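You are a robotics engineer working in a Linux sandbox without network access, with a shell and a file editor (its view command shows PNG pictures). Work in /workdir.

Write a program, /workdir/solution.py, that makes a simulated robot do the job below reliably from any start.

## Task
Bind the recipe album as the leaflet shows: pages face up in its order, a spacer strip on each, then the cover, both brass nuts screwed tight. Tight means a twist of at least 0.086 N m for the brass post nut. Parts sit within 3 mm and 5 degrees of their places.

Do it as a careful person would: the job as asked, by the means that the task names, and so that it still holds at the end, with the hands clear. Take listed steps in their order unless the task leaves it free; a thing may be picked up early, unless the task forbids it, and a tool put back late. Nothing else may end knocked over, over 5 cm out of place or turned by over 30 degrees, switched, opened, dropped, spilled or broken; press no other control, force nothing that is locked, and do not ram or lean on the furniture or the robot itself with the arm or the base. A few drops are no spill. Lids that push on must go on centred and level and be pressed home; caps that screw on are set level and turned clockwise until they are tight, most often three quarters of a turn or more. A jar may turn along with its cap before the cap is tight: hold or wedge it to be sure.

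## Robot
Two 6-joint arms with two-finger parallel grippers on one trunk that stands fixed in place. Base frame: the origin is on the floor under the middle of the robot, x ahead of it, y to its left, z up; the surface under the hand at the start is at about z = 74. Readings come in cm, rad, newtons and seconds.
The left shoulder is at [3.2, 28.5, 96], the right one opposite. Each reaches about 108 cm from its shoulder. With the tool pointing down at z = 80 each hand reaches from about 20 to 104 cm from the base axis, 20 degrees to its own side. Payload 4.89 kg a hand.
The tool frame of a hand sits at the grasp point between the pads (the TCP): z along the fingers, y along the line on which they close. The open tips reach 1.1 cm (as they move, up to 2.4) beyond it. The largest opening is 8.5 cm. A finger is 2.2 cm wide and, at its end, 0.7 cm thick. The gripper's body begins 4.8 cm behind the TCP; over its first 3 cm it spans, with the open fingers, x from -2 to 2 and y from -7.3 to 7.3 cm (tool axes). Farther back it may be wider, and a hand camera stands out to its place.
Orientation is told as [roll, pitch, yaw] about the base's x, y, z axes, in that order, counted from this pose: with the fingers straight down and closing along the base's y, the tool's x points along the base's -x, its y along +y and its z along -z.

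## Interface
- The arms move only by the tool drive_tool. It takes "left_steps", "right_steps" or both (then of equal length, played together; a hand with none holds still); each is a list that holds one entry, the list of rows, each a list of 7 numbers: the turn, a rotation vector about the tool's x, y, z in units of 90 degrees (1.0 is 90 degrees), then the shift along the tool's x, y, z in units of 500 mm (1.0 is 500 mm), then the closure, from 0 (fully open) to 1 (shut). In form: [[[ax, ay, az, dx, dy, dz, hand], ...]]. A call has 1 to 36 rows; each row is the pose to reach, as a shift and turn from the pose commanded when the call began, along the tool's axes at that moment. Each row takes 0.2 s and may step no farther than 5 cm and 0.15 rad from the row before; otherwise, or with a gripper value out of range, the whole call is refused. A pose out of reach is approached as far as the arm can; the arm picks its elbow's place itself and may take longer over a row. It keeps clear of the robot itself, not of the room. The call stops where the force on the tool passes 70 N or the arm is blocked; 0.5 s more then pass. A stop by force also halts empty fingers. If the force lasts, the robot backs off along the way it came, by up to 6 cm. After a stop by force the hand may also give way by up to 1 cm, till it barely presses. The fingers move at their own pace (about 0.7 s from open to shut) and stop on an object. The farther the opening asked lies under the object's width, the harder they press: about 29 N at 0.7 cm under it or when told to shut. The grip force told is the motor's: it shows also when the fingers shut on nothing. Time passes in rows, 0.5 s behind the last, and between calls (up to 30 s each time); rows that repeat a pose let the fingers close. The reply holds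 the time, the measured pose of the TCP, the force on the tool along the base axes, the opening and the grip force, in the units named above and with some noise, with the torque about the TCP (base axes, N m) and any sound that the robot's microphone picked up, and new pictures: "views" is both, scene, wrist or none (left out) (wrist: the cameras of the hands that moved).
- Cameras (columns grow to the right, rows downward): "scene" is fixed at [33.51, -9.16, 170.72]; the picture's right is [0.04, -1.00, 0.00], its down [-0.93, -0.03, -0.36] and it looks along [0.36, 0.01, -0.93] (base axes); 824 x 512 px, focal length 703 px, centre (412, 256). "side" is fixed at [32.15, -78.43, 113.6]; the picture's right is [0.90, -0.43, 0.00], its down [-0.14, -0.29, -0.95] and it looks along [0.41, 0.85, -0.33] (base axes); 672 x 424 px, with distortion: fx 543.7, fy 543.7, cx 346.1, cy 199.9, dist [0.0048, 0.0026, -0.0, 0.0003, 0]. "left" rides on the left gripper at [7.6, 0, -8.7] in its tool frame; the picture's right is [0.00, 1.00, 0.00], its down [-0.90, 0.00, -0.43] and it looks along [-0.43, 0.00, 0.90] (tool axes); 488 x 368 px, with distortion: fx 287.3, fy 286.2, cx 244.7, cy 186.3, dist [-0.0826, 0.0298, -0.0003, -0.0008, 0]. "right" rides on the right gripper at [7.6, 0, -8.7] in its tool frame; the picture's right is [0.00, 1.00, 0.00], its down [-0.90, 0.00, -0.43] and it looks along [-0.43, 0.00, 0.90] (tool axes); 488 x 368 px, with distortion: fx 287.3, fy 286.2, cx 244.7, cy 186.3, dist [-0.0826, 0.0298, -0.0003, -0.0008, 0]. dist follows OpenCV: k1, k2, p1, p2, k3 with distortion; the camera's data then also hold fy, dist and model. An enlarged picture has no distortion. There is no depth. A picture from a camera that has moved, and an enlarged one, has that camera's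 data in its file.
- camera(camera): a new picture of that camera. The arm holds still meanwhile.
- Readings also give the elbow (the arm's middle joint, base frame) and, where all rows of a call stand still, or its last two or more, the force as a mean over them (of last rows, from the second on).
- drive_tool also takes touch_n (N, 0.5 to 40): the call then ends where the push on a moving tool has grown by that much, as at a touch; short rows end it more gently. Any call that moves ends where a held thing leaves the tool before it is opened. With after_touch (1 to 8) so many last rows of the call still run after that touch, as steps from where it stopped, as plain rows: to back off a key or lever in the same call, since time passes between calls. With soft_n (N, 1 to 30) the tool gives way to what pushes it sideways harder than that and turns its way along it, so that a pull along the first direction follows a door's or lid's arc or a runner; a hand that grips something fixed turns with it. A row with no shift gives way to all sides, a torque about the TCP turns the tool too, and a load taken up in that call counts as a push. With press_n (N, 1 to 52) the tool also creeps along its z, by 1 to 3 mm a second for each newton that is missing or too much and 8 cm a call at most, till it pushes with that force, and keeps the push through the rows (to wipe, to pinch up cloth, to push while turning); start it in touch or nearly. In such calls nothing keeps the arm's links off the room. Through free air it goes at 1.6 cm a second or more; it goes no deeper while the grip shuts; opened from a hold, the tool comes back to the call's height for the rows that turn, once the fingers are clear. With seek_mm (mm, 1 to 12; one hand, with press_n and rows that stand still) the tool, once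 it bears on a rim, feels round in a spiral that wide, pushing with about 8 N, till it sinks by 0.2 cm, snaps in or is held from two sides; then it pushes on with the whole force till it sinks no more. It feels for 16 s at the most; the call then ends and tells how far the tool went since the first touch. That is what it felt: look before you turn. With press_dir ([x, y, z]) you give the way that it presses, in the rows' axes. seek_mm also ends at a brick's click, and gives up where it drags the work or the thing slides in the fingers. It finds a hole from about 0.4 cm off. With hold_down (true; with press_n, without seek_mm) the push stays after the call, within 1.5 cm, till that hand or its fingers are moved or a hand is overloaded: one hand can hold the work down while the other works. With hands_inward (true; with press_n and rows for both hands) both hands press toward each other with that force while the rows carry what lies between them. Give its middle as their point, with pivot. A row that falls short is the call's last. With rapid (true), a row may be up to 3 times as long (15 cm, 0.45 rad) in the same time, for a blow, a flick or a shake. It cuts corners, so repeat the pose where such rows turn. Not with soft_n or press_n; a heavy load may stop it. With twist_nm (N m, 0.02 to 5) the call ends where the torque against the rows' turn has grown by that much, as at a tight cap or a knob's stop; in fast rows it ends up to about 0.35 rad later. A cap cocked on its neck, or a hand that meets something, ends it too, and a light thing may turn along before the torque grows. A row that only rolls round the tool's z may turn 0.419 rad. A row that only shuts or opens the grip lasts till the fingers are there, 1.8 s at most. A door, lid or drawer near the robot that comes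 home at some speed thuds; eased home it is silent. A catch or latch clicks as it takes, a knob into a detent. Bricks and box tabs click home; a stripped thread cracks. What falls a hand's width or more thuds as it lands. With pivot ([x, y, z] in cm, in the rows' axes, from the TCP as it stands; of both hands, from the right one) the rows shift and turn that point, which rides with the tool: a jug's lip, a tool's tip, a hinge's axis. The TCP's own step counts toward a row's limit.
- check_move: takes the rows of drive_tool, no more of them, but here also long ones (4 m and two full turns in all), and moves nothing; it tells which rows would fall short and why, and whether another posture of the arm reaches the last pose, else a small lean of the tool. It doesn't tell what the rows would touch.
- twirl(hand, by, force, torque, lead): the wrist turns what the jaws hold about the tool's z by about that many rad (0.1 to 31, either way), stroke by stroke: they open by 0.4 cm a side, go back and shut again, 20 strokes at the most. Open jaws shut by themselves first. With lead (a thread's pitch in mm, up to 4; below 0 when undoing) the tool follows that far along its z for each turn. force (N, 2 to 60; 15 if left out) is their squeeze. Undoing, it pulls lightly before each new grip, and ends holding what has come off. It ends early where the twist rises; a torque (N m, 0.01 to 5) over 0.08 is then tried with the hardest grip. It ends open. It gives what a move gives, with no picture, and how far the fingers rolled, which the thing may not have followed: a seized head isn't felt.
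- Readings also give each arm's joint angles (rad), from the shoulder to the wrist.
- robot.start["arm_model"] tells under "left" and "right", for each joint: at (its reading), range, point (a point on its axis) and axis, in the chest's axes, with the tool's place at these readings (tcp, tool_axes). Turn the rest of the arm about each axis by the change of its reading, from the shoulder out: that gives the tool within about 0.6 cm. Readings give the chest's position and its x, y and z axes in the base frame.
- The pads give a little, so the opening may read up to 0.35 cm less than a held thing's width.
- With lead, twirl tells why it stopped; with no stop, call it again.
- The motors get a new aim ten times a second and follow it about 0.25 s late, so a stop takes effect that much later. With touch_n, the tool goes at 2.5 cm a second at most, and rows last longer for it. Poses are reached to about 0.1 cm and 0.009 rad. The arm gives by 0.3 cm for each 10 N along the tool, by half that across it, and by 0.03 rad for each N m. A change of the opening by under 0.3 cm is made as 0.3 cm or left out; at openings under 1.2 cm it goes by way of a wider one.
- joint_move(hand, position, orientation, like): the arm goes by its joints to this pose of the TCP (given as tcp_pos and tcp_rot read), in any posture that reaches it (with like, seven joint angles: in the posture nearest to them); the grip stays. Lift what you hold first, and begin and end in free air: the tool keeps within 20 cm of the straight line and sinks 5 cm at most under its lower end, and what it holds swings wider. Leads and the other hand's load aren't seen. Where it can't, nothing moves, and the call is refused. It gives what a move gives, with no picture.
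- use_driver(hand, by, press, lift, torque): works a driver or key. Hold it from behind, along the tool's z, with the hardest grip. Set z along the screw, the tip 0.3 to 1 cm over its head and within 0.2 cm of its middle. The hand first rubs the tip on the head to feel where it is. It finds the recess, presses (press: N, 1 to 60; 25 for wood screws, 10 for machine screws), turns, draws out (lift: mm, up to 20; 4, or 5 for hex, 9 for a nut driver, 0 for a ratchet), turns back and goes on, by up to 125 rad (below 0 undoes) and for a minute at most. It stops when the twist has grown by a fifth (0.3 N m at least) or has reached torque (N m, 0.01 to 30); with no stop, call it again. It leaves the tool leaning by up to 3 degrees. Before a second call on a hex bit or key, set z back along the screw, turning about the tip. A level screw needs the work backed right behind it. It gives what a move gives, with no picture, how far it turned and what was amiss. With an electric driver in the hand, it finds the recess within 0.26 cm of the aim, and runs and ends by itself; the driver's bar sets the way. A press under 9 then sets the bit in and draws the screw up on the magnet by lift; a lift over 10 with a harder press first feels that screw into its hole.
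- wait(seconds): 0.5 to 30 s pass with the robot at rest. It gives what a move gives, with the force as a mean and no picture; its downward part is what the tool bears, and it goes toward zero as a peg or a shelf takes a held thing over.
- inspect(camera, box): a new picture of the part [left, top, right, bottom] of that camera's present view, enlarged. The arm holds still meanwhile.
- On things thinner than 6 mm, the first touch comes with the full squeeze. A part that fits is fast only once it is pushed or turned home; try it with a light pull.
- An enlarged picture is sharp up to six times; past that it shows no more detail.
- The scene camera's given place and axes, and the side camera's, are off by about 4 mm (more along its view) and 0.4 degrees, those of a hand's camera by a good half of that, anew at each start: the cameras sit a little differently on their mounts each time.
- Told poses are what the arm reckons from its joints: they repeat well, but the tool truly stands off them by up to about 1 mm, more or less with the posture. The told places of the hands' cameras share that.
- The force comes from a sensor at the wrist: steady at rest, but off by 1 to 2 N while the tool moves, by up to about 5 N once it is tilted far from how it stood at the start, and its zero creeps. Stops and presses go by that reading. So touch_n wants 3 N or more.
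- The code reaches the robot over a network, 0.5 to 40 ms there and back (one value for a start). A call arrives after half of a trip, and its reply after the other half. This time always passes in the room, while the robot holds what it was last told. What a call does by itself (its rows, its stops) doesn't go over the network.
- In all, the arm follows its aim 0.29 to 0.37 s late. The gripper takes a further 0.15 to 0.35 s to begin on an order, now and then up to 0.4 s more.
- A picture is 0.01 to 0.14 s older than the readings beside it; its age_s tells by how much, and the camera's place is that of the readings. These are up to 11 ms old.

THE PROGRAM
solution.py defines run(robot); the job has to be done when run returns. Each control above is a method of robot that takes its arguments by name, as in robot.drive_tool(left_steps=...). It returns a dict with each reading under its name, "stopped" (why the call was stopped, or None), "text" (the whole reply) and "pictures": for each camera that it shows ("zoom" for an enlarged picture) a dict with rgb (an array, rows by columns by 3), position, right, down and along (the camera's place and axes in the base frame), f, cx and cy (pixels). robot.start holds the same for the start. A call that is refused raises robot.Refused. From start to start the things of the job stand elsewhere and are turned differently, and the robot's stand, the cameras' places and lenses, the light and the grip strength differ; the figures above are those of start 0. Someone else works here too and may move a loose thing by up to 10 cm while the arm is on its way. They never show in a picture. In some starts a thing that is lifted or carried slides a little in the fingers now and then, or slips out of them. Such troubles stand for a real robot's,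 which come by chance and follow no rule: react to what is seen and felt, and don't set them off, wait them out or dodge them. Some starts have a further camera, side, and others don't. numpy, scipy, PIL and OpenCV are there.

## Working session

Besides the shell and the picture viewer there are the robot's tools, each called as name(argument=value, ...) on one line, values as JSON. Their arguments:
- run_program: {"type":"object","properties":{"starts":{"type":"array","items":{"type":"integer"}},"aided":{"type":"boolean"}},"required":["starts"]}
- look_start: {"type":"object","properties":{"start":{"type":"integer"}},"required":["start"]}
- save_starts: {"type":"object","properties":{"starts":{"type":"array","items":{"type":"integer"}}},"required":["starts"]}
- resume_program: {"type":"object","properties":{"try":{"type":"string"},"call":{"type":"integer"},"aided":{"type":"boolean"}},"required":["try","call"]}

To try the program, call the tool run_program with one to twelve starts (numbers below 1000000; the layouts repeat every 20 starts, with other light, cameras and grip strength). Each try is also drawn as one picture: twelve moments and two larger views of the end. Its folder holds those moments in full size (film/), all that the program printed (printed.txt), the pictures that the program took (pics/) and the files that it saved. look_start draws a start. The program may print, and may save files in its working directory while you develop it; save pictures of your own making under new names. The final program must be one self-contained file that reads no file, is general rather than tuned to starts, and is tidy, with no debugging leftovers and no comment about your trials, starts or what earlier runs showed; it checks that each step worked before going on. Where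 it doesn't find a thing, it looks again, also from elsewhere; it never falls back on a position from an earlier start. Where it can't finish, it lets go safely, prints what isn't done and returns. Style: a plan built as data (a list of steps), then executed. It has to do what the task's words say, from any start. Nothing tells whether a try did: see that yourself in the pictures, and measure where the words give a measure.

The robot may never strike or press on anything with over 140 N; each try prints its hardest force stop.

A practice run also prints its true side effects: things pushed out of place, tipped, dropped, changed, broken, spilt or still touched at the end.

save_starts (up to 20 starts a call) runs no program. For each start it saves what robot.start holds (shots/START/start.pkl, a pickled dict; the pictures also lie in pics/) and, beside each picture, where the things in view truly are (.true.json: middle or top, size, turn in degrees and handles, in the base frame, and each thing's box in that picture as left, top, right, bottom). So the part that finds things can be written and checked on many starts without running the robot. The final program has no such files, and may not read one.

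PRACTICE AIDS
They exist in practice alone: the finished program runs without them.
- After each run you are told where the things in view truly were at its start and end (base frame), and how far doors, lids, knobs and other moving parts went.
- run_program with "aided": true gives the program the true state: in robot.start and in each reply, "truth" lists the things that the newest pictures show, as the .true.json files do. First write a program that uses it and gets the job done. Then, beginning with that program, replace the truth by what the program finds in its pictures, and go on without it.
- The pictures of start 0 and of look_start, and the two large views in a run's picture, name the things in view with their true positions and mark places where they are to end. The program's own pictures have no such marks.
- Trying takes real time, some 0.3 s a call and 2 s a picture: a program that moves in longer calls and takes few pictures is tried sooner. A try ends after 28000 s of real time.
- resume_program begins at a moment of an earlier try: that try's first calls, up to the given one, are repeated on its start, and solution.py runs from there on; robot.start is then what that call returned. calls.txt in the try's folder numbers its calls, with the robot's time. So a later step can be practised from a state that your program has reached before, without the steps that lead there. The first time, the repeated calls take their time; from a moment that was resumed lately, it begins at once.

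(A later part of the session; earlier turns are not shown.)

```bash
cd /workdir && cat src/a_head.py && cat src/c_hand.py
```

```text
"""Bind the recipe album: pages in the leaflet's order, a strip on each, the cover, two nuts.

Lengths are in cm, angles in rad, poses are 4 x 4 matrices in the base frame.
A sheet's frame lies in the middle of its top face: x across it toward the spine, y along it.
The album's frame is that of its back cover. A nut's z points out of its closed top.
"""
import itertools
from collections import namedtuple

import cv2
import numpy as np
from scipy.optimize import least_squares
from scipy.spatial.transform import Rotation

# ---------------------------------------------------------------- the kit

TABLE_Z = 74.0                  # rough; the hands feel for the true heights
BOARD_HALF = (15.0, 33.0)
BOARD_THICK = 1.1
RISER = 0.8                     # loose sheets lie this high over the board, each on two blocks
RISER_SPANS = [(-4.3, -2.9), (2.9, 4.3)]
ALBUM_RISE = 1.44               # top of the back cover over the board
CRADLE_TOP = 0.5                # over the back cover
CRADLE_ENDS = [((-3.5, -8.3, -5), (3.5, -4.2, CRADLE_TOP)), ((-3.5, 4.2, -5), (3.5, 8.3, CRADLE_TOP))]
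HALF_LENGTH = 7.5
RELIEF = 0.3                    # raised print on a page, as thick as a strip
RELIEF_MIDDLE, RELIEF_WIDTH = -0.8, 3.3
POSTS = np.array([[2.0, -5.0, 3.06], [2.0, 5.0, 3.06]])     # their tips
SHOULDER = 2.18                 # under this height a post is thicker
PLAY = 0.1                      # a stir this wide centres the posts' thin ends in the holes
NUT_RADIUS, NUT_HALF = 0.8, 0.55
NUT_LEAD_IN = 0.35              # a nut slips this far onto its post before the thread takes
PITCH = 0.08
TIGHT_NM = (0.15, 0.13, 0.12)   # the most that the grip can give; 0.086 N m count as tight
LEAFLET_LEAN = np.radians(60)
LEAFLET_SIZE = (30.0, 42.0)
LEAFLET_PAGES = [(22.6, 0.0), (22.8, -13.5), (13.9, 13.5), (14.0, 0.0)]    # steps 2 to 5

# Tones against the board's grey: log red/green, log blue/green, log green; then their spreads.
COLOURS = {
    "red": ((1.15, -0.12, -0.65), (0.28, 0.18, 0.6)),
    "yellow": ((0.23, -1.35, 0.45), (0.16, 0.38, 0.6)),
    "teal": ((-1.0, -0.04, 0.28), (0.33, 0.16, 0.6)),
    "pink": ((0.41, 0.09, 0.33), (0.14, 0.10, 0.5)),
    "kraft": ((0.2, -0.35, 0.38), (0.10, 0.12, 0.45)),
    "cream": ((0.05, -0.11, 0.88), (0.08, 0.09, 0.32)),
    "brown": ((0.39, -0.2, -0.74), (0.16, 0.16, 0.45)),
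}
PAGE_COLOURS = ("pink", "red", "teal", "yellow")


def patch(colour, x0, x1, y0, y1, margin):
    """Pattern of a rectangle that has a colour which its surroundings lack."""
    around = [(x0 - margin, x0, y0, y1), (x1, x1 + margin, y0, y1),
              (x0, x1, y0 - margin, y0), (x0, x1, y1, y1 + margin)]
    return [(colour, 1.0, (x0, x1, y0, y1))] + [(colour, -0.25, box) for box in around]


def sheet_pattern(colour, cup=0.0):
    """Pattern of a page or cover; cup weighs the red cup that marks the title cover."""
    body = [(c, 0.7 * w, box) for c, w, box in patch(colour, -2.7, 1.2, -7.5, 7.5, 0.8)]
    return body + [("brown", 0.3, (1.2, 2.7, -7.5, 7.5)), ("red", cup, (-1.8, 0.2, 4.2, 5.8))]


# face: the span across the sheet that has its colour; holes: how far off its middle they lie.
Kind = namedtuple("Kind", "name colour width thick face holes pattern least_score")
KINDS = {c: Kind(c + " page", c, 5.4, 0.2, (-2.7, 1.2), 2.0, sheet_pattern(c), 0.25)
         for c in PAGE_COLOURS}
KINDS["cover"] = Kind("title cover", "kraft", 5.4, 0.24, (-2.7, 1.2), 2.0,
                      sheet_pattern("kraft", cup=0.5), 0.6)
KINDS["strip"] = Kind("spacer strip", "cream", 1.4, 0.3, (-0.7, 0.7), 0.0,
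                      patch("cream", -0.7, 0.7, -7.5, 7.5, 0.7), 0.18)
ALBUM_PATTERN = [("kraft", 0.5, (-2.7, 1.2, -8.2, 8.2)), ("brown", 0.4, (1.2, 2.7, -7.5, 7.5)),
                 ("kraft", 0.1, (1.2, 3.2, 7.6, 8.2)), ("kraft", 0.1, (1.2, 3.2, -8.2, -7.6)),
                 ("red", -0.5, (-1.8, 0.2, 4.2, 5.8))]
BOARD_PATTERN = patch("dark", -14.3, 14.3, -32.3, 32.3, 2.0)
LEAFLET_PATTERN = (patch("dark", 2.7, 7.15, -19.65, -7.5, 1.0)
                   + [("dark", 0.5, (3.3, 6.8, -5.0, 5.0))]
                   + [("dark", 0.1, (x - 1, x + 1, y - 4, y + 4)) for x, y in LEAFLET_PAGES]
                   + [("dark", -0.3, (9.0, 26.0, y - 1, y + 1)) for y in (-6.75, 6.75)])
NUT_PATTERN = ([("brass", 1.0, (-0.55, 0.55, -0.55, 0.55))]
               + [("brass", -0.5, box) for _, _, box in patch("brass", -1.2, 1.2, -1.2, 1.2, 0.6)[1:]])


class Trouble(Exception):
    """A step did not work out as it should."""


# ---------------------------------------------------------------- geometry

UP = np.array([0.0, 0.0, 1.0])
FINGERS_DOWN = np.diag([-1.0, 1.0, -1.0])


def frame(position=(0, 0, 0), rotation=np.eye(3)):
    pose = np.eye(4)
    pose[:3, :3], pose[:3, 3] = rotation, position
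    return pose


def turned(position, yaw=0.0, pitch=0.0, roll=0.0):
    return frame(position, Rotation.from_euler("xyz", [roll, pitch, yaw]).as_matrix())


def tool_pose(position, yaw=0.0, pitch=0.0, roll=0.0):
    return turned(position, yaw, pitch, roll) @ frame(rotation=FINGERS_DOWN)


def tool_angles(pose):
    """Yaw, pitch and roll as tool_pose takes them."""
    return Rotation.from_matrix(pose[:3, :3] @ FINGERS_DOWN).as_euler("xyz")[::-1]


def nudge(vector):
    return frame(vector[:3], Rotation.from_rotvec(vector[3:]).as_matrix())


def inverse(pose):
    return np.linalg.inv(pose)


def carried(pose, points):
    return np.asarray(points, float) @ pose[:3, :3].T + pose[:3, 3]


def raised(pose, by):
    return frame(UP * by) @ pose


def at_height(pose, z):
    return raised(pose, z - pose[2, 3])


def yaw_of(pose):
    return np.arctan2(-pose[0, 1], pose[1, 1])


def wrapped(angle):
    return (angle + np.pi) % (2 * np.pi) - np.pi


def unit(vectors):
    return vectors / np.linalg.norm(vectors, axis=-1, keepdims=True)


def square_to(directions):
    return directions[..., ::-1] * (1, -1)


def gap(one, other):
    """Distance and angle between two poses."""
    step = inverse(one) @ other
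    return np.linalg.norm(step[:3, 3]), Rotation.from_matrix(step[:3, :3]).magnitude()


def along_axis(position, axis):
    """A pose whose z is the given axis."""
    return turned(position, np.arctan2(axis[1], axis[0]), np.arccos(np.clip(axis[2], -1, 1)))


def rings(profile, count=48):
    """Points on a body of revolution, given as (radius, height) pairs."""
    angles = np.linspace(0, 2 * np.pi, count, endpoint=False)
    return np.array([(r * np.cos(a), r * np.sin(a), z) for r, z in profile for a in angles])


NUT_BODY = rings([(0.76, -0.55), (0.8, -0.51), (0.8, 0.49), (0.74, 0.55)])
POST_BODY = rings([(0.14, 0.0), (0.255, -0.22), (0.255, -0.7)])


# ---------------------------------------------------------------- moving

WIDE_OPEN = 8.5
ROWS_PER_CALL = 36
TOUCH_N = 3.5
ARM_GIVE = 0.03                 # cm for each newton along the tool
AIM_GRAIN = (0.06, 0.006)       # the arm reaches its aim to within this, in cm and rad
ARM_ROOT = (6.0, 42.0, 96.0)    # of the left arm
WRIST_OFFSET, WRIST_LENGTH, ARM_REACH = 13.4, 24.2, 90.0
WRIST_ROLL = 2.9
PARKED = (45.0, 46.0, 98.0)     # the left hand, out of the scene camera's way
FINGER_HALF = 1.1
SIGHT_LINE = np.linspace((0, 0, 2), (7.6, 0, -8.7), 25)[2:]     # from the pads to the camera


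def finger_reach(opening):
    """How far the fingertips stand beyond the TCP."""
    return np.interp(opening, [1.6, 3.0, 5.4, 6.5, 8.5], [2.42, 2.35, 2.04, 1.76, 1.1])


def gripper_points(opening):
    """Points on the outside of the fingers, the gripper's body and the hand camera."""
    tip, inner = finger_reach(opening), opening / 2
    sections = [(tip, -1.1, 1.1, inner, inner + 0.7), (1.4, -1.1, 1.1, inner, inner + 0.9),
                (0.4, -1.1, 1.1, inner, inner + 1.3), (-1.5, -1.5, 1.5, inner, inner + 2.8),
                (-4.8, -2.2, 2.2, 0, 7.3), (-7.8, -4.2, 4.2, 0, 7.3), (-6.0, 5.0, 11.0, 0, 4.5)]
    return np.array([(x, way * y, z) for z, x0, x1, y0, y1 in sections for way in (-1, 1)
                     for x in np.linspace(x0, x1, 5) for y in (y0, y1)])


def distance(points, boxes):
    """The least distance from points to boxes, each given as (pose, low corner, high corner)."""
    outside = np.concatenate([np.maximum(low - local, local - high) for pose, low, high in boxes
                              for local in [carried(inverse(pose), points)]])
    return np.linalg.norm(np.maximum(outside, 0), axis=1).min()


def clearance(tool, opening, boxes):
    return distance(carried(tool, gripper_points(opening)), boxes)


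class Hand:
    """One arm with its gripper and camera. aim is the pose that it was last told."""

    def __init__(self, robot, name):
        self.robot, self.name = robot, name
        self.side = 1 if name == "left" else -1
        self.camera = Camera(robot, name)
        self.reply = robot.start
        self.aim = self.pose
        self.opening = min(self.read("opening"), WIDE_OPEN)
        self.root = np.multiply(ARM_ROOT, (1, self.side, 1))
        self.album_z = None         # the back cover's height as this hand felt it
        self.free_force = None      # what the force sensor read just before the last grip
        self.taken_at = None        # where the hand stood when it gripped what it holds

    def read(self, key):
        return self.reply[f"{self.name}_{key}"]

    @property
    def pose(self):
        return tool_pose(self.read("tcp_pos"), *self.read("tcp_rot")[::-1])

    def wrist(self, pose):
        return carried(pose, (0, 0, -WRIST_LENGTH)) - self.root

    def stretch(self, pose):
        return np.linalg.norm(self.wrist(pose))

    def attitude(self, pose):
        """A pose's lean from the vertical as a rotation vector, and its yaw in the wrist's range."""
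        axis = np.cross(-UP, pose[:3, 2])
        lean = axis / np.sinc(np.arccos(np.clip(-pose[2, 2], -1, 1)) / np.pi)
        x, y, _ = self.wrist(pose)
        heading = np.arctan2(y, x) + self.side * np.arcsin(WRIST_OFFSET / np.hypot(x, y))
        yaw = yaw_of(nudge(np.append([0, 0, 0], -lean)) @ pose)
        return np.append(lean, heading + np.clip(wrapped(yaw - heading), -3.03, 3.03))

    def drive(self, poses, **options):
        """Run one row for each pose; True if the call was stopped on the way."""
        steps = [inverse(self.aim) @ pose for pose in poses]
        rows = [[*Rotation.from_matrix(step[:3, :3]).as_rotvec() / (np.pi / 2),
                 *step[:3, 3] / 50, 1 - self.opening / WIDE_OPEN] for step in steps]
        options[self.name + "_steps"] = [np.array(rows).tolist()]
        self.reply = self.robot.drive_tool(**options)
        self.follow(poses[-1])
        return self.reply["stopped"] is not None

    def follow(self, aim):
        """Take the aim to be this pose, as far as the readings bear that out."""
        pushed = ARM_GIVE * max(np.linalg.norm(self.read("contact_force")) - 2.5, 0)
        step = inverse(self.pose) @ aim
        off = np.append(step[:3, 3], Rotation.from_matrix(step[:3, :3]).as_rotvec())
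        limit = np.repeat(np.add(AIM_GRAIN, (pushed, pushed / 20)), 3)
        self.aim = self.pose @ nudge(np.where(np.abs(off) > 3 * limit, 0, off.clip(-limit, limit)))

    def travel(self, target, step, **options):
        """Go to a pose in a straight line, step cm to a row; True if stopped on the way."""
        start, end = (np.append(p[:3, 3], self.attitude(p)) for p in (self.aim, target))
        way = end - start
        count = int(max(np.linalg.norm(way[:3]) / step,
                        (np.linalg.norm(way[3:6]) + abs(way[6])) / 0.14)) + 1
        poses = [nudge(v[:6]) @ tool_pose((0, 0, 0), v[6])
                 for v in np.linspace(start, end, count + 1)[1:]]
        poses.append(poses[-1])
        return any(self.drive(poses[i:i + ROWS_PER_CALL], **options)
                   for i in range(0, len(poses), ROWS_PER_CALL))

    def move(self, target, step=4.0, opening=None):
        """Go through free air, setting the empty jaws on the way."""
        self.opening = self.opening if opening is None else opening
        if self.travel(target, step):
            raise Trouble("the move was " + self.reply["stopped"].split(";")[0])

    def feel(self, target, step=0.2):
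        """Go gently toward a pose; True if the hand met something."""
        return self.travel(target, step, touch_n=TOUCH_N)

    def rise(self, z, step=2.0):
        if self.aim[2, 3] < z - 0.1:
            self.move(at_height(self.aim, z), step)

    def jaws(self, opening):
        self.opening = opening
        self.drive([self.aim])

    def approach(self, grasp, opening):
        """Come down to a grasp; go back up and return False if something is in the way."""
        near, height = grasp @ frame((0, 0, -1.5)), self.aim[2, 3]
        self.jaws(opening)
        self.move(at_height(near, height))
        self.move(near, step=2)
        if self.feel(grasp, step=0.3):
            if gap(self.pose, grasp)[0] > 0.45:
                self.rise(height)
                return False
            self.move(self.aim @ frame((0, 0, 0.15)))
        return True

    def grip(self, width, leeway=0.45):
        self.free_force = self.read("contact_force")
        self.jaws(width - leeway - 0.45)
        self.taken_at = self.aim
        if abs(self.read("opening") - width) > leeway:
            raise Trouble(f"the {self.name} hand did not get a proper hold")

    def holds(self):
        return self.taken_at is not None and self.read("opening") > self.opening + 0.25

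    def release(self):
        self.jaws(min(self.read("opening") + 0.9, WIDE_OPEN))
        self.taken_at = None

    def roll(self, wrist, pitch=0.0, **options):
        """Turn the upright tool to this wrist angle, giving way to what it holds; True if stopped."""
        push = np.subtract(self.read("contact_force"), self.free_force) * self.holds()
        start = tool_pose(self.aim[:3, 3] + ARM_GIVE * push * (1, 1, 0), yaw_of(self.aim))
        turn = wrist + self.side * self.read("joint angles")[6]
        angles = np.linspace(0, turn, int(abs(turn) / 0.4) + 2)
        return self.drive([start @ turned((0, 0, pitch * angle / (2 * np.pi)), angle)
                           for angle in angles], **options)

    def stir(self, radii, press=0.0):
        """Go round the aim once at each radius and back to it, that many cm deeper."""
        corners = [*rings([(radius, 0) for radius in radii], 4), (radii[-1], 0, 0), (0, 0, 0)]
        self.drive([self.aim @ frame((x, y, press)) for x, y, _ in corners for _ in range(2)])

    def park(self):
        parked = tool_pose(np.multiply(PARKED, (1, self.side, 1)), -self.side * np.pi / 2)
        if gap(self.aim, parked)[0] > 1:
            self.move(parked, opening=WIDE_OPEN)
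```

```bash
cd /workdir && cat src/d_job.py
```

```text
# ---------------------------------------------------------------- the job

TIP_HEIGHT = POSTS[0, 2]
CLEAR = 7.0                     # a TCP this high over the back cover passes over everything
GRAZE = 0.3                     # a box ends this far under a surface that things may lie on
LYING_SLACK = np.array([1.0, 1.0, 0.02, 0.002, 0.002, 0.1])
HELD_SLACK = np.array([0.2, 0.7, 0.1, 0.05, 0.02, 0.03])
LAID_SLACK = np.array([0.3, 0.5, 0.5, 0.05, 0.025, 0.05])


class Binder:
    """Knows where things are and carries out the steps of the plan."""

    def __init__(self, robot):
        self.robot = robot
        self.hands = {name: Hand(robot, name) for name in ("left", "right")}
        self.scene = Camera(robot, "scene")
        self.board = frame((65, 0, TABLE_Z + BOARD_THICK))
        self.cradle = None          # the album in the board's frame
        self.risers = []            # boxes round the sheets' blocks, in the board's frame
        self.album = self.leaflet = self.order = None
        self.stack = 0.0            # height of what has been laid on the back cover
        self.blanks = []            # places at which a closer look found nothing
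        self.other_holds = [-2.4, 2.4, 0]       # along a sheet that has fallen, tried in turn
        self.working = None         # the hand that put the last part on

    # Finding things

    def lift_clear(self, hand):
        hand.rise(self.board[2, 3] + ALBUM_RISE + CLEAR)

    def clear_hands(self):
        for hand in self.hands.values():
            self.lift_clear(hand)
            hand.park()

    def overview(self):
        """Take a picture of the whole table and find the board in it."""
        self.clear_hands()
        view = self.scene.look()
        board = self.board
        for half, cell in (((45, 65), 0.5), ((22, 40), 0.2)):
            yaws = np.radians(np.arange(-10, 11)) * 10 * cell ** 2
            score, board = find_pattern(view, BOARD_PATTERN, board, half, yaws, cell)[0]
        if score < 0.3:
            raise Trouble("the board is not in view")
        self.board = board
        if self.cradle is not None:
            self.album = board @ self.cradle
        return view

    def search(self, name, finder):
        """What finder makes out in the overview, or else from a hand high over the board."""
        found = finder(self.overview())
        for hand in self.hands.values():
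            if not found:
                hand.move(self.board @ tool_pose((-10, 14 * hand.side, 28)))
                found = finder(hand.camera.look())
                hand.park()
        if not found:
            raise Trouble(f"no {name} is in view")
        return found

    def doubts(self, point):
        return sum(np.linalg.norm(point - blank) < 2 for blank in self.blanks)

    def loose_sheets(self, view, kind, count):
        """Rough poses of up to that many sheets of a kind; those on the board count for more."""
        yaws = np.radians(np.arange(-90, 270 if kind.holes else 90, 3))
        found = find_pattern(view, kind.pattern, raised(self.board, RISER + RELIEF), (30, 45),
                             yaws, 0.3, count + 8)
        found.sort(key=lambda find: -find[0] * (1 + self.on_board(find[1][:3, 3])))
        return [pose for score, pose in found
                if score > kind.least_score and not self.on_leaflet(view, pose)][:count]

    def on_board(self, point):
        return np.all(np.abs(carried(inverse(self.board), point)[:2]) < np.add(BOARD_HALF, 0.4))

    def on_leaflet(self, view, pose):
        up, across, _ = view.onto(self.leaflet, pose[:3, 3])
        return up > 2 and abs(across) < LEAFLET_SIZE[1] / 2 + 1

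    def nearer_hand(self, *points):
        return min(self.hands.values(),
                   key=lambda hand: max(hand.stretch(tool_pose(point)) for point in points))

    def across(self, hand, sheet, point):
        """The tool's pose at a point of a sheet's frame, with the jaws closing across the sheet."""
        return sheet @ tool_pose(point, -hand.side * np.pi / 2)

    def album_boxes(self):
        """Boxes round the cradle, the stack and the posts with room for their nuts."""
        stack = (-2.8, -HALF_LENGTH, -5), (2.8, HALF_LENGTH, self.stack - GRAZE)
        posts = [(tip - (NUT_RADIUS, NUT_RADIUS, 5), tip + (NUT_RADIUS, NUT_RADIUS, 0.4))
                 for tip in POSTS]
        return [(self.album, low, high) for low, high in (*CRADLE_ENDS, stack, *posts)]

    def riser_boxes(self):
        return [(self.board @ pose, low, high) for pose, low, high in self.risers]

    def find_album(self):
        view = self.overview()
        self.scene.balance(view, self.board)
        score, album = find_pattern(view, ALBUM_PATTERN, raised(self.board, ALBUM_RISE), (18, 36),
                                    np.radians(np.arange(-20, 21)), 0.2)[0]
        if score < 0.5:
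            raise Trouble("the back cover is not in view")
        self.album, self.cradle = album, inverse(self.board) @ album

    def post_sightings(self, hand, posts=(0, 1)):
        """For each post an enlarged picture, the edges in it and its tip."""
        whole = hand.camera.look()
        tips = carried(self.album, POSTS)
        views = {post: hand.camera.enlarge(whole, tips[post], 1.3) for post in posts}
        return [(view, post_edges(view, tips[post]), POSTS[post]) for post, view in views.items()]

    def fit_album(self, camera, sightings, mount_slack=1e-4):
        """Fit the album's pose and the camera's mount to sightings of the posts."""
        mount = camera.mount

        def misses(trial):
            camera.mount = mount @ nudge(trial[3:])
            album = self.album @ turned((*trial[:2], 0), trial[2])
            return np.concatenate([overhang(view, carried(album, POST_BODY + tip), *edges)
                                   for view, edges, tip in sightings])

        yaw_slack = 0.05 if len(sightings) > 1 else 1e-4
        slack = np.append([1.0, 1.0, yaw_slack], np.repeat([0.25, 0.005], 3) * mount_slack)
        change = best_fit(misses, best_fit(misses, np.zeros(9), slack, 0.3), slack, 0.05)
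        if np.mean(np.abs(misses(change)) < 0.08) < 0.8:
            camera.mount = mount
            raise Trouble("the posts don't show clearly")
        self.album = self.album @ turned((*change[:2], 0), change[2])

    def sight_posts(self, hand, x, posts=(0, 1)):
        """Measure the album from where this hand is going to stand when it threads a part on."""
        self.album = at_height(self.album, hand.album_z)
        y = POSTS[list(posts), 1].mean()
        for height in (CLEAR, TIP_HEIGHT + 2.2):
            hand.move(self.across(hand, self.album, (x, y, height)), opening=WIDE_OPEN)
        self.fit_album(hand.camera, self.post_sightings(hand, posts))
        self.lift_clear(hand)

    def feel_height(self, hand, x, y, expected):
        """Lower the shut fingers onto a spot of the album: its height over the back cover."""
        reach = finger_reach(0)
        start, end = (self.across(hand, self.album, (x, y, height + reach))
                      for height in (max(expected, SHOULDER) + 1.2, expected - 1))
        hand.rise(start[2, 3])
        if hand.opening > 0:
            self.lift_clear(hand)
            hand.jaws(0)
        hand.move(start)
        if not hand.feel(end):
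            raise Trouble("the fingers did not meet the album")
        return hand.pose[2, 3] - reach - self.album[2, 3]

    def floor_under(self, hand, point):
        return hand.album_z - ALBUM_RISE - (0 if self.on_board(point) else BOARD_THICK)

    def gauge(self, name):
        """Feel the back cover's height and learn from the posts how this hand's camera sits."""
        hand = self.hands[name]
        overview = self.overview()
        rough = self.album
        hand.move(self.across(hand, rough, (0, 0, 13)), opening=WIDE_OPEN)
        view = hand.camera.look()
        hand.camera.balance(view, self.board)
        score, self.album = find_pattern(view, ALBUM_PATTERN, rough, (8, 13),
                                         np.radians(np.arange(-4, 4.1, 0.5)), 0.1)[0]
        if score < 0.5:
            raise Trouble("the back cover is not under the hand")
        sightings = self.post_sightings(hand)
        low = self.across(hand, self.album, (1, 0, TIP_HEIGHT + 2.4))
        for turn in (3.1, 0):
            hand.move(low @ turned((0, 0, 0), -hand.side * turn))
            sightings += self.post_sightings(hand)
        self.album = raised(self.album, self.feel_height(hand, 1, 0, 0))
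        hand.album_z = self.album[2, 3]
        self.fit_album(hand.camera, sightings, mount_slack=1.0)
        shift = frame(self.album[:3, 3] - rough[:3, 3])
        self.scene.mount = inverse(overview.told) @ shift @ overview.pose
        self.board = shift @ self.board

    def read_leaflet(self):
        overview = self.overview()
        hand = self.nearer_hand(self.board[:3, 3])
        hand.move(self.board @ tool_pose((-4, 0, 37), pitch=-0.75))
        view = hand.camera.look()
        self.leaflet = locate_leaflet(view, self.board)
        self.order = read_order(view, self.leaflet)
        for kind in KINDS.values():
            x = max(kind.width / 2, 1.2)
            for pose in self.loose_sheets(overview, kind, 1 if kind.holes else len(self.order)):
                self.risers += [(inverse(self.board) @ pose, (-x, y0, -2), (x, y1, -RELIEF))
                                for y0, y1 in RISER_SPANS]

    # Laying the sheets

    def lay(self, name, loose=1):
        """Put a sheet on the posts; loose is how many of its kind are left."""
        kind = KINDS[name]
        found = self.search(kind.name,
                            lambda view: self.loose_sheets(view, kind, loose + len(self.blanks)))
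        rough = min(found, key=lambda pose: (self.doubts(pose[:3, 3]), gap(pose, self.album)[0]))
        hand = self.nearer_hand(rough[:3, 3])
        tips = np.abs(carried(inverse(rough) @ self.album, POSTS))
        hidden = (tips[:, :2] - (kind.width / 2, HALF_LENGTH)).max(axis=1).min() < 1.5
        if not hidden:
            self.sight_posts(hand, POSTS[0, 0] - kind.holes)
        held = self.take_sheet(hand, kind, self.examine_sheet(hand, kind, rough))
        held = self.examine_hold(hand, kind, held)
        if hidden:
            self.fit_album(hand.camera, self.post_sightings(hand, [int(hand.side > 0)]))
        self.thread(hand, kind, held)
        self.check_layer(hand, kind)
        self.working, self.blanks = hand, []

    def seat(self, kind, height):
        """The pose of a sheet on the posts, with its underside this high over the back cover."""
        return self.album @ frame((POSTS[0, 0] - kind.holes, 0, height + kind.thick))

    def landing(self, kind):
        """The height at which fingers that hold such a sheet come down on the stack."""
        return self.stack + (RELIEF if kind.holes == 0 else 0)

    def examine_sheet(self, hand, kind, rough):
        """Look at a sheet from two sides: its pose."""
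        views = []
        for x in (-np.copysign(7, rough[0, 0]), 0):
            hand.move(self.across(hand, rough, (x, 0, CLEAR + 1)), opening=WIDE_OPEN)
            views.append(hand.camera.look())
        sheet = locate_sheet(views, kind, rough)
        if sheet is None:
            self.blanks.append(rough[:3, 3])
            raise Trouble(f"the {kind.name} is not where it was")
        for rise in (RISER, 0):
            top = self.floor_under(hand, sheet[:3, 3]) + rise + kind.thick
            if abs(sheet[2, 3] - top) < 0.25 and abs(sheet[2, :2]) @ (kind.width, 15) < 0.35:
                level = turned((*sheet[:2, 3], top), yaw_of(sheet))
                return fit_sheet(views[1:], kind, level, LYING_SLACK)[1]
        return sheet

    def take_sheet(self, hand, kind, sheet):
        """Grip a sheet and lift it: its pose in the tool's frame.

        It is held by its long edges; a page that isn't on its risers, by its raised print.
        """
        x, ys, width, depth = 0, [0], kind.width, kind.thick + 0.25
        rise = sheet[2, 3] - kind.thick - self.floor_under(hand, sheet[:3, 3])
        if abs(rise - RISER) > 0.05 or sheet[2, 2] < np.cos(0.01):
            self.other_holds = ys = np.roll(self.other_holds, 1)
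            if kind.colour in PAGE_COLOURS:
                x, width, depth = RELIEF_MIDDLE, RELIEF_WIDTH, 0.2
        for y in ys:
            grasp = self.across(hand, sheet, (x, y, finger_reach(width) - depth))
            if (clearance(raised(grasp, GRAZE), width + 1.0, self.album_boxes()) > 0
                    and hand.approach(grasp, width + 1.0)):
                break
        else:
            self.slide_clear(hand, kind, sheet)
            raise Trouble(f"there was no room for the fingers beside the {kind.name}")
        hand.grip(width)
        held = inverse(hand.pose) @ sheet
        dip = abs(sheet[2, :2]) @ (kind.width / 2, HALF_LENGTH)
        hand.rise(hand.album_z + TIP_HEIGHT + 0.9 + finger_reach(width) + dip, step=1.5)
        return held

    def slide_clear(self, hand, kind, sheet):
        """Draw a sheet toward its freer side, with both fingertips on that edge."""
        def room(way):
            beside = self.across(hand, sheet, (way * kind.width / 2, 0, finger_reach(0)))
            return clearance(beside, 0, self.album_boxes() + self.riser_boxes())

        way = max((-1, 1), key=room)
        edge = turned(carried(sheet, (way * kind.width / 2, 0, 0)), yaw_of(sheet))
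        floor = at_height(edge, self.floor_under(hand, edge[:3, 3]))
        press = floor @ tool_pose((0, 0, finger_reach(3.0) - 0.1))
        hand.jaws(3.0)
        hand.move(at_height(press, hand.aim[2, 3]))
        if hand.feel(press):
            hand.move(raised(hand.aim, -0.15))
            hand.travel(frame(2.2 * way * edge[:3, 0]) @ hand.aim, 0.3, touch_n=2 * TOUCH_N)

    def examine_hold(self, hand, kind, held):
        """Look at the held sheet over the free lane behind the album: how the hand holds it."""
        lane = frame((4.0 + kind.width / 2 + kind.holes, 5 * hand.side, 0))
        hand.move(at_height(self.seat(kind, 0) @ lane @ inverse(held), hand.aim[2, 3]))
        share, sheet = fit_sheet([hand.camera.look()], kind, hand.pose @ held, HELD_SLACK)
        held = inverse(hand.pose) @ sheet
        if share < 0.55 or abs(held[0, 3]) > 3.4 or not hand.holds():
            raise Trouble(f"the {kind.name} has slipped")
        return held

    def thread(self, hand, kind, held):
        """Lower the held sheet over the posts and let it go."""
        def lower_to(height):
            target = self.seat(kind, height) @ inverse(held)
            touched = hand.feel(target, step=0.15)
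            return not touched or hand.pose[2, 3] < target[2, 3] + 0.1 or not hand.holds()

        hand.move(self.seat(kind, TIP_HEIGHT + 0.9) @ inverse(held), step=2)
        for radius in (PLAY, 2 * PLAY, 2 * PLAY, 3 * PLAY, None):
            if lower_to(SHOULDER + 0.25):
                break
            if radius is None:
                raise Trouble(f"the {kind.name} did not go over the posts")
            hand.stir([radius], press=0.1)
        under = finger_reach(hand.read("opening")) - held[2, 3] - kind.thick
        for attempt in range(3):
            if not hand.holds():
                break
            if attempt:
                hand.move(self.seat(kind, SHOULDER + 0.25) @ inverse(held), step=0.3)
            hand.stir([PLAY])
            if lower_to(self.landing(kind) + max(under, 0)):
                break
        hand.release()

    def check_layer(self, hand, kind):
        """See that the sheet is on both posts; feel for it where the picture doesn't tell."""
        seat = self.seat(kind, self.stack)
        self.lift_clear(hand)
        hand.jaws(WIDE_OPEN)
        share, sheet = fit_sheet([hand.camera.look()], kind, seat, LAID_SLACK)
        if share > 0.35:
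            holes = np.array([(kind.holes, y, 0) for y in POSTS[:, 1]])
            there = np.abs(carried(inverse(seat) @ sheet, holes) - holes)[:, 0].max() < 0.45
        else:
            there = self.feel_height(hand, POSTS[0, 0], 0, self.stack) > self.stack + 0.07
        if not there:
            raise Trouble(f"the {kind.name} is not on the posts")

    def jog(self, hand, tip):
        """Shift the album about in its cradle by a post, so that nothing rests on the walls."""
        pinch = self.across(hand, self.album, tip + UP * (finger_reach(0) - 0.9))
        hand.rise(pinch[2, 3] + 1.5)
        hand.move(raised(pinch, 1.5), opening=1.8)
        hand.feel(pinch, step=0.4)
        hand.jaws(0)
        hand.stir([1.5 * PLAY])
        hand.jaws(1.8)

    def settle(self, name):
        """Feel beside both posts that the top sheet is down, and free it where it hangs."""
        hand, top = self.working, self.stack + KINDS[name].thick
        for _ in range(3):
            seated = True
            for tip in POSTS:
                height = self.feel_height(hand, tip[0], 0.64 * tip[1], top)
                if height > top + 0.1:
                    seated = False
                    hand.stir([2 * PLAY, PLAY], press=0.15)
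                    if height < CRADLE_TOP + 0.6:
                        self.jog(hand, tip)
            if seated:
                self.stack = top
                return
        raise Trouble(f"the {KINDS[name].name} does not go down")
```

```bash
cd /workdir && cat src/e_nuts.py src/f_plan.py; cat dev/build.sh
```

```text
    # Screwing on the nuts

    def obstacles(self):
        """Boxes round everything that the gripper has to keep clear of."""
        (x, y), (length, width) = BOARD_HALF, LEAFLET_SIZE
        return [*self.album_boxes(), *self.riser_boxes(), (self.board, (-x, -y, -5), (x, y, -GRAZE)),
                (self.leaflet, (-5, -width / 2, -5), (length, width / 2, 0))]

    def loose_nuts(self, view):
        """Rough places of the nuts that aren't on a post."""
        found = find_pattern(view, NUT_PATTERN, raised(self.board, 0.2), (32, 45), [0], 0.15, 12)
        tops = raised(self.album, TIP_HEIGHT)
        return [pose[:3, 3] for score, pose in found
                if score > 0.6 and not self.on_leaflet(view, pose)
                and np.linalg.norm((view.onto(tops, pose[:3, 3]) - POSTS)[:, :2], axis=1).min() > 1.3]

    def examine_nut(self, hand, near):
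        """Look at a nut from two sides that the album doesn't block: its pose."""
        x, y, _ = carried(inverse(self.album), near)
        close = abs(x) < 6 and abs(y) < 12
        way = np.copysign(1, y) if close else hand.side
        stand = turned(near, yaw_of(self.board) - (close and x > 2) * way * np.pi / 2)
        views = []
        for aside in (10, -2):
            hand.move(stand @ tool_pose((1, aside * way, 12), pitch=-0.3, roll=-0.12 * way),
                      opening=WIDE_OPEN)
            views.append(hand.camera.enlarge(hand.camera.look(), near, 3.0))
        nut = locate_nut(views, near)
        if nut is None:
            self.blanks.append(near)
            raise Trouble("the nut is not where it was")
        axis = nut[:3, 2]
        axis = unit(axis * UP if abs(axis[2]) > 0.97 else axis * (1, 1, abs(axis[2]) > 0.2))
        for surface in (self.floor_under(hand, nut[:3, 3]), hand.album_z + self.stack):
            if abs(surface + nut_extent(axis) - nut[2, 3]) < 0.4:
                nut = at_height(nut, surface + nut_extent(axis))
        return along_axis(nut[:3, 3], axis)

    def plan_grasp(self, hand, nut, others, tilts):
        """The freest grasp of a nut within reach, as (pose, width); None if there is none."""
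        axis, boxes = nut[:3, 2], self.obstacles()
        boxes += [(frame(other), -np.ones(3), np.ones(3)) for other in others]
        yaws = np.arctan2(axis[1], axis[0]) + np.radians(np.arange(0, 360, 15))
        asides = (0, -0.5, 0.5, -0.8, 0.8) if len(tilts) > 1 else (0,)
        options = []
        for yaw, tilt, aside in itertools.product(yaws, tilts, asides):
            grasp = nut_grasp(nut, yaw, tilt, aside)
            width = 2 * nut_extent(axis, grasp[:3, 1])
            free = clearance(grasp, width + 0.9, boxes)
            if free > 0.1 and hand.stretch(grasp) < ARM_REACH:
                askew = abs(np.sin(2 * np.arccos(np.clip(axis @ grasp[:3, 1], -1, 1))))
                shallow = carried(inverse(grasp), nut[:3, 3])[2]
                hidden = max(1 - distance(carried(grasp, SIGHT_LINE), self.album_boxes()), 0)
                effort = (askew + 2 * shallow + hidden
                          + 0.2 * abs(tilt) + 0.3 * abs(aside) + 0.05 * abs(wrapped(yaw)))
                options.append((min(free, 0.5) - effort, grasp, width))
        return max(options, key=lambda option: option[0])[1:] if options else None

    def take_nut(self, hand, nut, grasp, width):
        """Look at a nut once more from close by and grip it: its pose in the tool's frame."""
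        back = frame((0, 0, -3.0))
        hand.move(at_height(grasp @ back, hand.album_z + CLEAR + 1), opening=width + 1.4)
        hand.move(grasp @ back, step=2)
        view = hand.camera.enlarge(hand.camera.look(), nut[:3, 3], 2.0)
        seen = refit_nut(view, nut, (0.5, 0.5, 0.01))
        if seen is None:
            raise Trouble("the nut is not where it was")
        grasp = seen @ inverse(nut) @ grasp
        hand.move(grasp @ frame((0, 0, -1.6)), opening=width + 0.9)
        if hand.feel(grasp, step=0.3) and gap(hand.pose, grasp)[0] > 0.25:
            raise Trouble("the fingers met something on the way to the nut")
        held = inverse(hand.pose) @ seen
        hand.grip(2 * NUT_RADIUS, leeway=0.6)
        return held

    def set_down(self, hand, held, spot):
        """Lower the held nut onto a spot, as the tool is turned now, and let it go."""
        nut = hand.aim @ held
        there = frame(spot + UP * nut_extent(nut[:3, 2]) - nut[:3, 3]) @ hand.aim
        hand.move(at_height(there, hand.aim[2, 3]))
        hand.move(raised(there, 0.8), step=2)
        hand.feel(there, step=0.15)
        hand.release()
        hand.move(hand.aim @ frame((0, 0, -2.5)), step=1)

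    def free_spot(self, others):
        """A place on the bare table before the board at which a nut can be turned over."""
        before = carried(self.board, (-BOARD_HALF[0] - 9, 0, -BOARD_THICK))
        spots = [np.array([before[0], y, before[2]]) for y in (0, 10, -10)]
        return max(spots, key=lambda s: min([8] + [np.linalg.norm(s - other) for other in others]))

    def tip_over(self, hand, nut):
        """Turn a nut that lies free by a quarter, from its top to its side or on to its hole."""
        top, place = nut[:3, 2], nut[:3, 3] - UP * nut_extent(nut[:3, 2])
        sideways = hand.side * np.pi / 2
        if top[2] < -0.7:
            grasp = nut_grasp(nut, sideways, 0, -0.5)
        else:
            grasp = nut_grasp(nut, np.arctan2(-top[1], -top[0]), -0.17, -0.5)
        held = self.take_nut(hand, nut, grasp, 2 * NUT_RADIUS)
        hand.rise(hand.aim[2, 3] + 2)
        for tilt in (0, 1.2):
            hand.move(tool_pose(hand.aim[:3, 3], sideways, tilt))
        self.set_down(hand, held, place)

    def ready_nut(self, tip):
        """Get a nut standing on its hole where a hand can take it to this post."""
        for _ in range(8):
            found = self.search("loose nut", self.loose_nuts)
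            near, *others = sorted(found, key=lambda point: (self.doubts(point), point[0]))
            hand = self.nearer_hand(near, tip)
            nut = self.examine_nut(hand, near)
            if nut[2, 2] > 0.99 and hand.stretch(tool_pose(tip)) < ARM_REACH:
                plan = self.plan_grasp(hand, nut, others, [0])
                if plan is not None:
                    return hand, nut, plan
            spot = self.free_spot(others)
            if np.linalg.norm(near - spot) < 5 and nut[2, 2] < 0.7:
                self.tip_over(hand, nut)
                continue
            plan = self.plan_grasp(hand, nut, others, np.radians(np.arange(-30, 41, 10)))
            if plan is None:
                raise Trouble("the nut lies where the fingers can't get at it")
            held = self.take_nut(hand, nut, *plan)
            self.lift_clear(hand)
            self.set_down(hand, held, spot)
        raise Trouble("the nut does not come to stand on its hole")

    def screw_on(self, post):
        hand, nut, plan = self.ready_nut(carried(self.album, POSTS[post]))
        self.sight_posts(hand, POSTS[post, 0], [post])
        self.start_nut(hand, self.take_nut(hand, nut, *plan), POSTS[post])
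        self.run_down(hand)
        self.working, self.blanks = hand, []

    def start_nut(self, hand, held, tip):
        """Slip the held nut onto the tip of a post."""
        def over_tip(height):
            middle = tip + UP * (height + NUT_HALF)
            return self.across(hand, self.album, middle) @ frame(-held[:3, 3])

        hand.rise(over_tip(0.8)[2, 3], step=1.5)
        hand.move(over_tip(3))
        expected = hand.pose @ held
        view = hand.camera.enlarge(hand.camera.look(), expected[:3, 3], 1.5)
        seen = refit_nut(view, expected, (0.3, 0.3, 0.01))
        if seen is None or gap(seen, expected)[0] > 0.3 or not hand.holds():
            raise Trouble("the nut has slipped")
        held = inverse(hand.pose) @ seen
        hand.move(over_tip(0.5), step=1)
        for radius in (PLAY, 2 * PLAY, 2 * PLAY, 3 * PLAY, None):
            hand.feel(over_tip(-0.8), step=0.1)
            if hand.pose[2, 3] < over_tip(0.1 - NUT_LEAD_IN)[2, 3]:
                break
            if radius is None:
                raise Trouble("the nut did not go onto the post")
            hand.stir([radius], press=0.1)
        hand.taken_at = hand.aim

    def keep_off_cover(self, hand):
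        hand.rise(hand.album_z + self.stack + 0.4 + finger_reach(0))

    def run_down(self, hand):
        """Spin the nut down its post in long strokes, till it resists twice in a row."""
        resisted = 0
        for _ in range(9):
            resisted = resisted + 1 if hand.roll(WRIST_ROLL, PITCH, twist_nm=0.09) else 0
            hand.release()
            if resisted == 2:
                return
            self.keep_off_cover(hand)
            hand.roll(-WRIST_ROLL)
            hand.grip(2 * NUT_RADIUS)

    def tighten(self):
        """Twist the nut till the wrist feels that it is tight."""
        hand = self.working
        for torque in TIGHT_NM:
            self.keep_off_cover(hand)
            hand.reply = self.robot.twirl(hand=hand.name, by=6, force=35, torque=torque,
                                          lead=10 * PITCH)
            hand.aim, hand.opening, hand.taken_at = hand.pose, hand.read("opening"), None
            if "rose to the torque" in (hand.reply["stopped"] or ""):
                return
        raise Trouble("the nut is not tight yet")

    def check_nut(self, post):
        """Feel that a nut has come all the way down."""
        hand, top = self.working, self.stack + 2 * NUT_HALF
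        if abs(self.feel_height(hand, *POSTS[post, :2], top) - top) > 0.2:
            raise Trouble("the nut is not down on the cover")

    def check_album(self):
        if self.loose_nuts(self.overview()):
            raise Trouble("a nut still lies loose")

    def let_go(self):
        """Put back what a hand still holds, and open that hand."""
        for hand in self.hands.values():
            if hand.holds() and gap(hand.aim, hand.taken_at)[0] > 0.5:
                for pose in (hand.aim, hand.taken_at):
                    hand.travel(at_height(pose, hand.album_z + CLEAR), 2.0)
                hand.feel(hand.taken_at, step=0.4)
            if hand.taken_at is not None:
                hand.release()


def nut_extent(axis, way=UP):
    """How far a nut with this axis stands out from its middle in a direction."""
    return NUT_HALF * abs(axis @ way) + NUT_RADIUS * np.linalg.norm(np.cross(axis, way))


def nut_grasp(nut, yaw, tilt, aside):
    """The tool's pose with a nut between the ends of its pads, aside cm off their middle."""
    corner = max((aside - x) * np.sin(tilt) for x in (-FINGER_HALF, FINGER_HALF))
    beyond = min((nut_extent(nut[:3, 2]) - 0.17 - corner) / np.cos(tilt), 0.4)
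    return tool_pose(nut[:3, 3], yaw, tilt) @ frame((-aside, 0, beyond - finger_reach(0)))
# ---------------------------------------------------------------- the plan

Step = namedtuple("Step", "aim action arguments", defaults=[()])
ATTEMPTS = 6

PREPARATION = [
    Step("find the album", Binder.find_album),
    Step("gauge the left hand", Binder.gauge, ["left"]),
    Step("gauge the right hand", Binder.gauge, ["right"]),
    Step("read the leaflet", Binder.read_leaflet),
]
FINISH = [Step("take the hands clear", Binder.clear_hands)]


def binding_plan(order):
    plan = []
    for laid, colour in enumerate(order):
        plan += [Step(f"lay the {colour} page", Binder.lay, [colour]),
                 Step(f"seat the {colour} page", Binder.settle, [colour]),
                 Step(f"lay a strip on the {colour} page", Binder.lay, ["strip", len(order) - laid]),
                 Step(f"seat the strip on the {colour} page", Binder.settle, ["strip"])]
    plan += [Step("lay the cover", Binder.lay, ["cover"]),
             Step("seat the cover", Binder.settle, ["cover"])]
    for post, name in enumerate(("right", "left")):
        plan += [Step(f"screw a nut onto the {name} post", Binder.screw_on, [post]),
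                 Step(f"tighten the {name} nut", Binder.tighten),
                 Step(f"check the {name} nut", Binder.check_nut, [post])]
    return plan + [Step("check the album with the hands clear", Binder.check_album)]


def execute(binder, plan):
    """Carry out the steps in their order; returns the aims of those that aren't done."""
    for index, step in enumerate(plan):
        for _ in range(ATTEMPTS):
            try:
                step.action(binder, *step.arguments)
                break
            except (Trouble, binder.robot.Refused) as trouble:
                print(f"Trying to {step.aim}: {trouble}.")
                binder.let_go()
        else:
            return [step.aim for step in plan[index:]]
    return []


def run(robot):
    binder = Binder(robot)
    if execute(binder, PREPARATION):
        undone = ["bind the album"]
    else:
        undone = execute(binder, binding_plan(binder.order))
    undone += execute(binder, FINISH)
    if undone:
        print("Not done: " + "; ".join(undone) + ".")
    else:
        print("The album is bound: " + ", ".join(binder.order) + ", the cover, both nuts tight.")
#!/bin/bash
# usage: build.sh [extra files...]   (no arguments: the clean program)
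cd /workdir
python3 - "$@" <<'P'
import sys
r=lambda n: open(f'src/{n}.py').read().strip('\n')
s='\n\n\n'.join([r('a_head'),r('b_vision'),r('c_hand'),r('d_job')+'\n\n'+r('e_nuts'),r('f_plan')])+'\n'
open('dev/clean.py','w').write(s)
for f in sys.argv[1:]: s+='\n'+open(f'dev/{f}.py').read()
open('solution.py','w').write(s); compile(s,'s','exec'); print(len(open('dev/clean.py').read().split('\n')),'lines')
P
```

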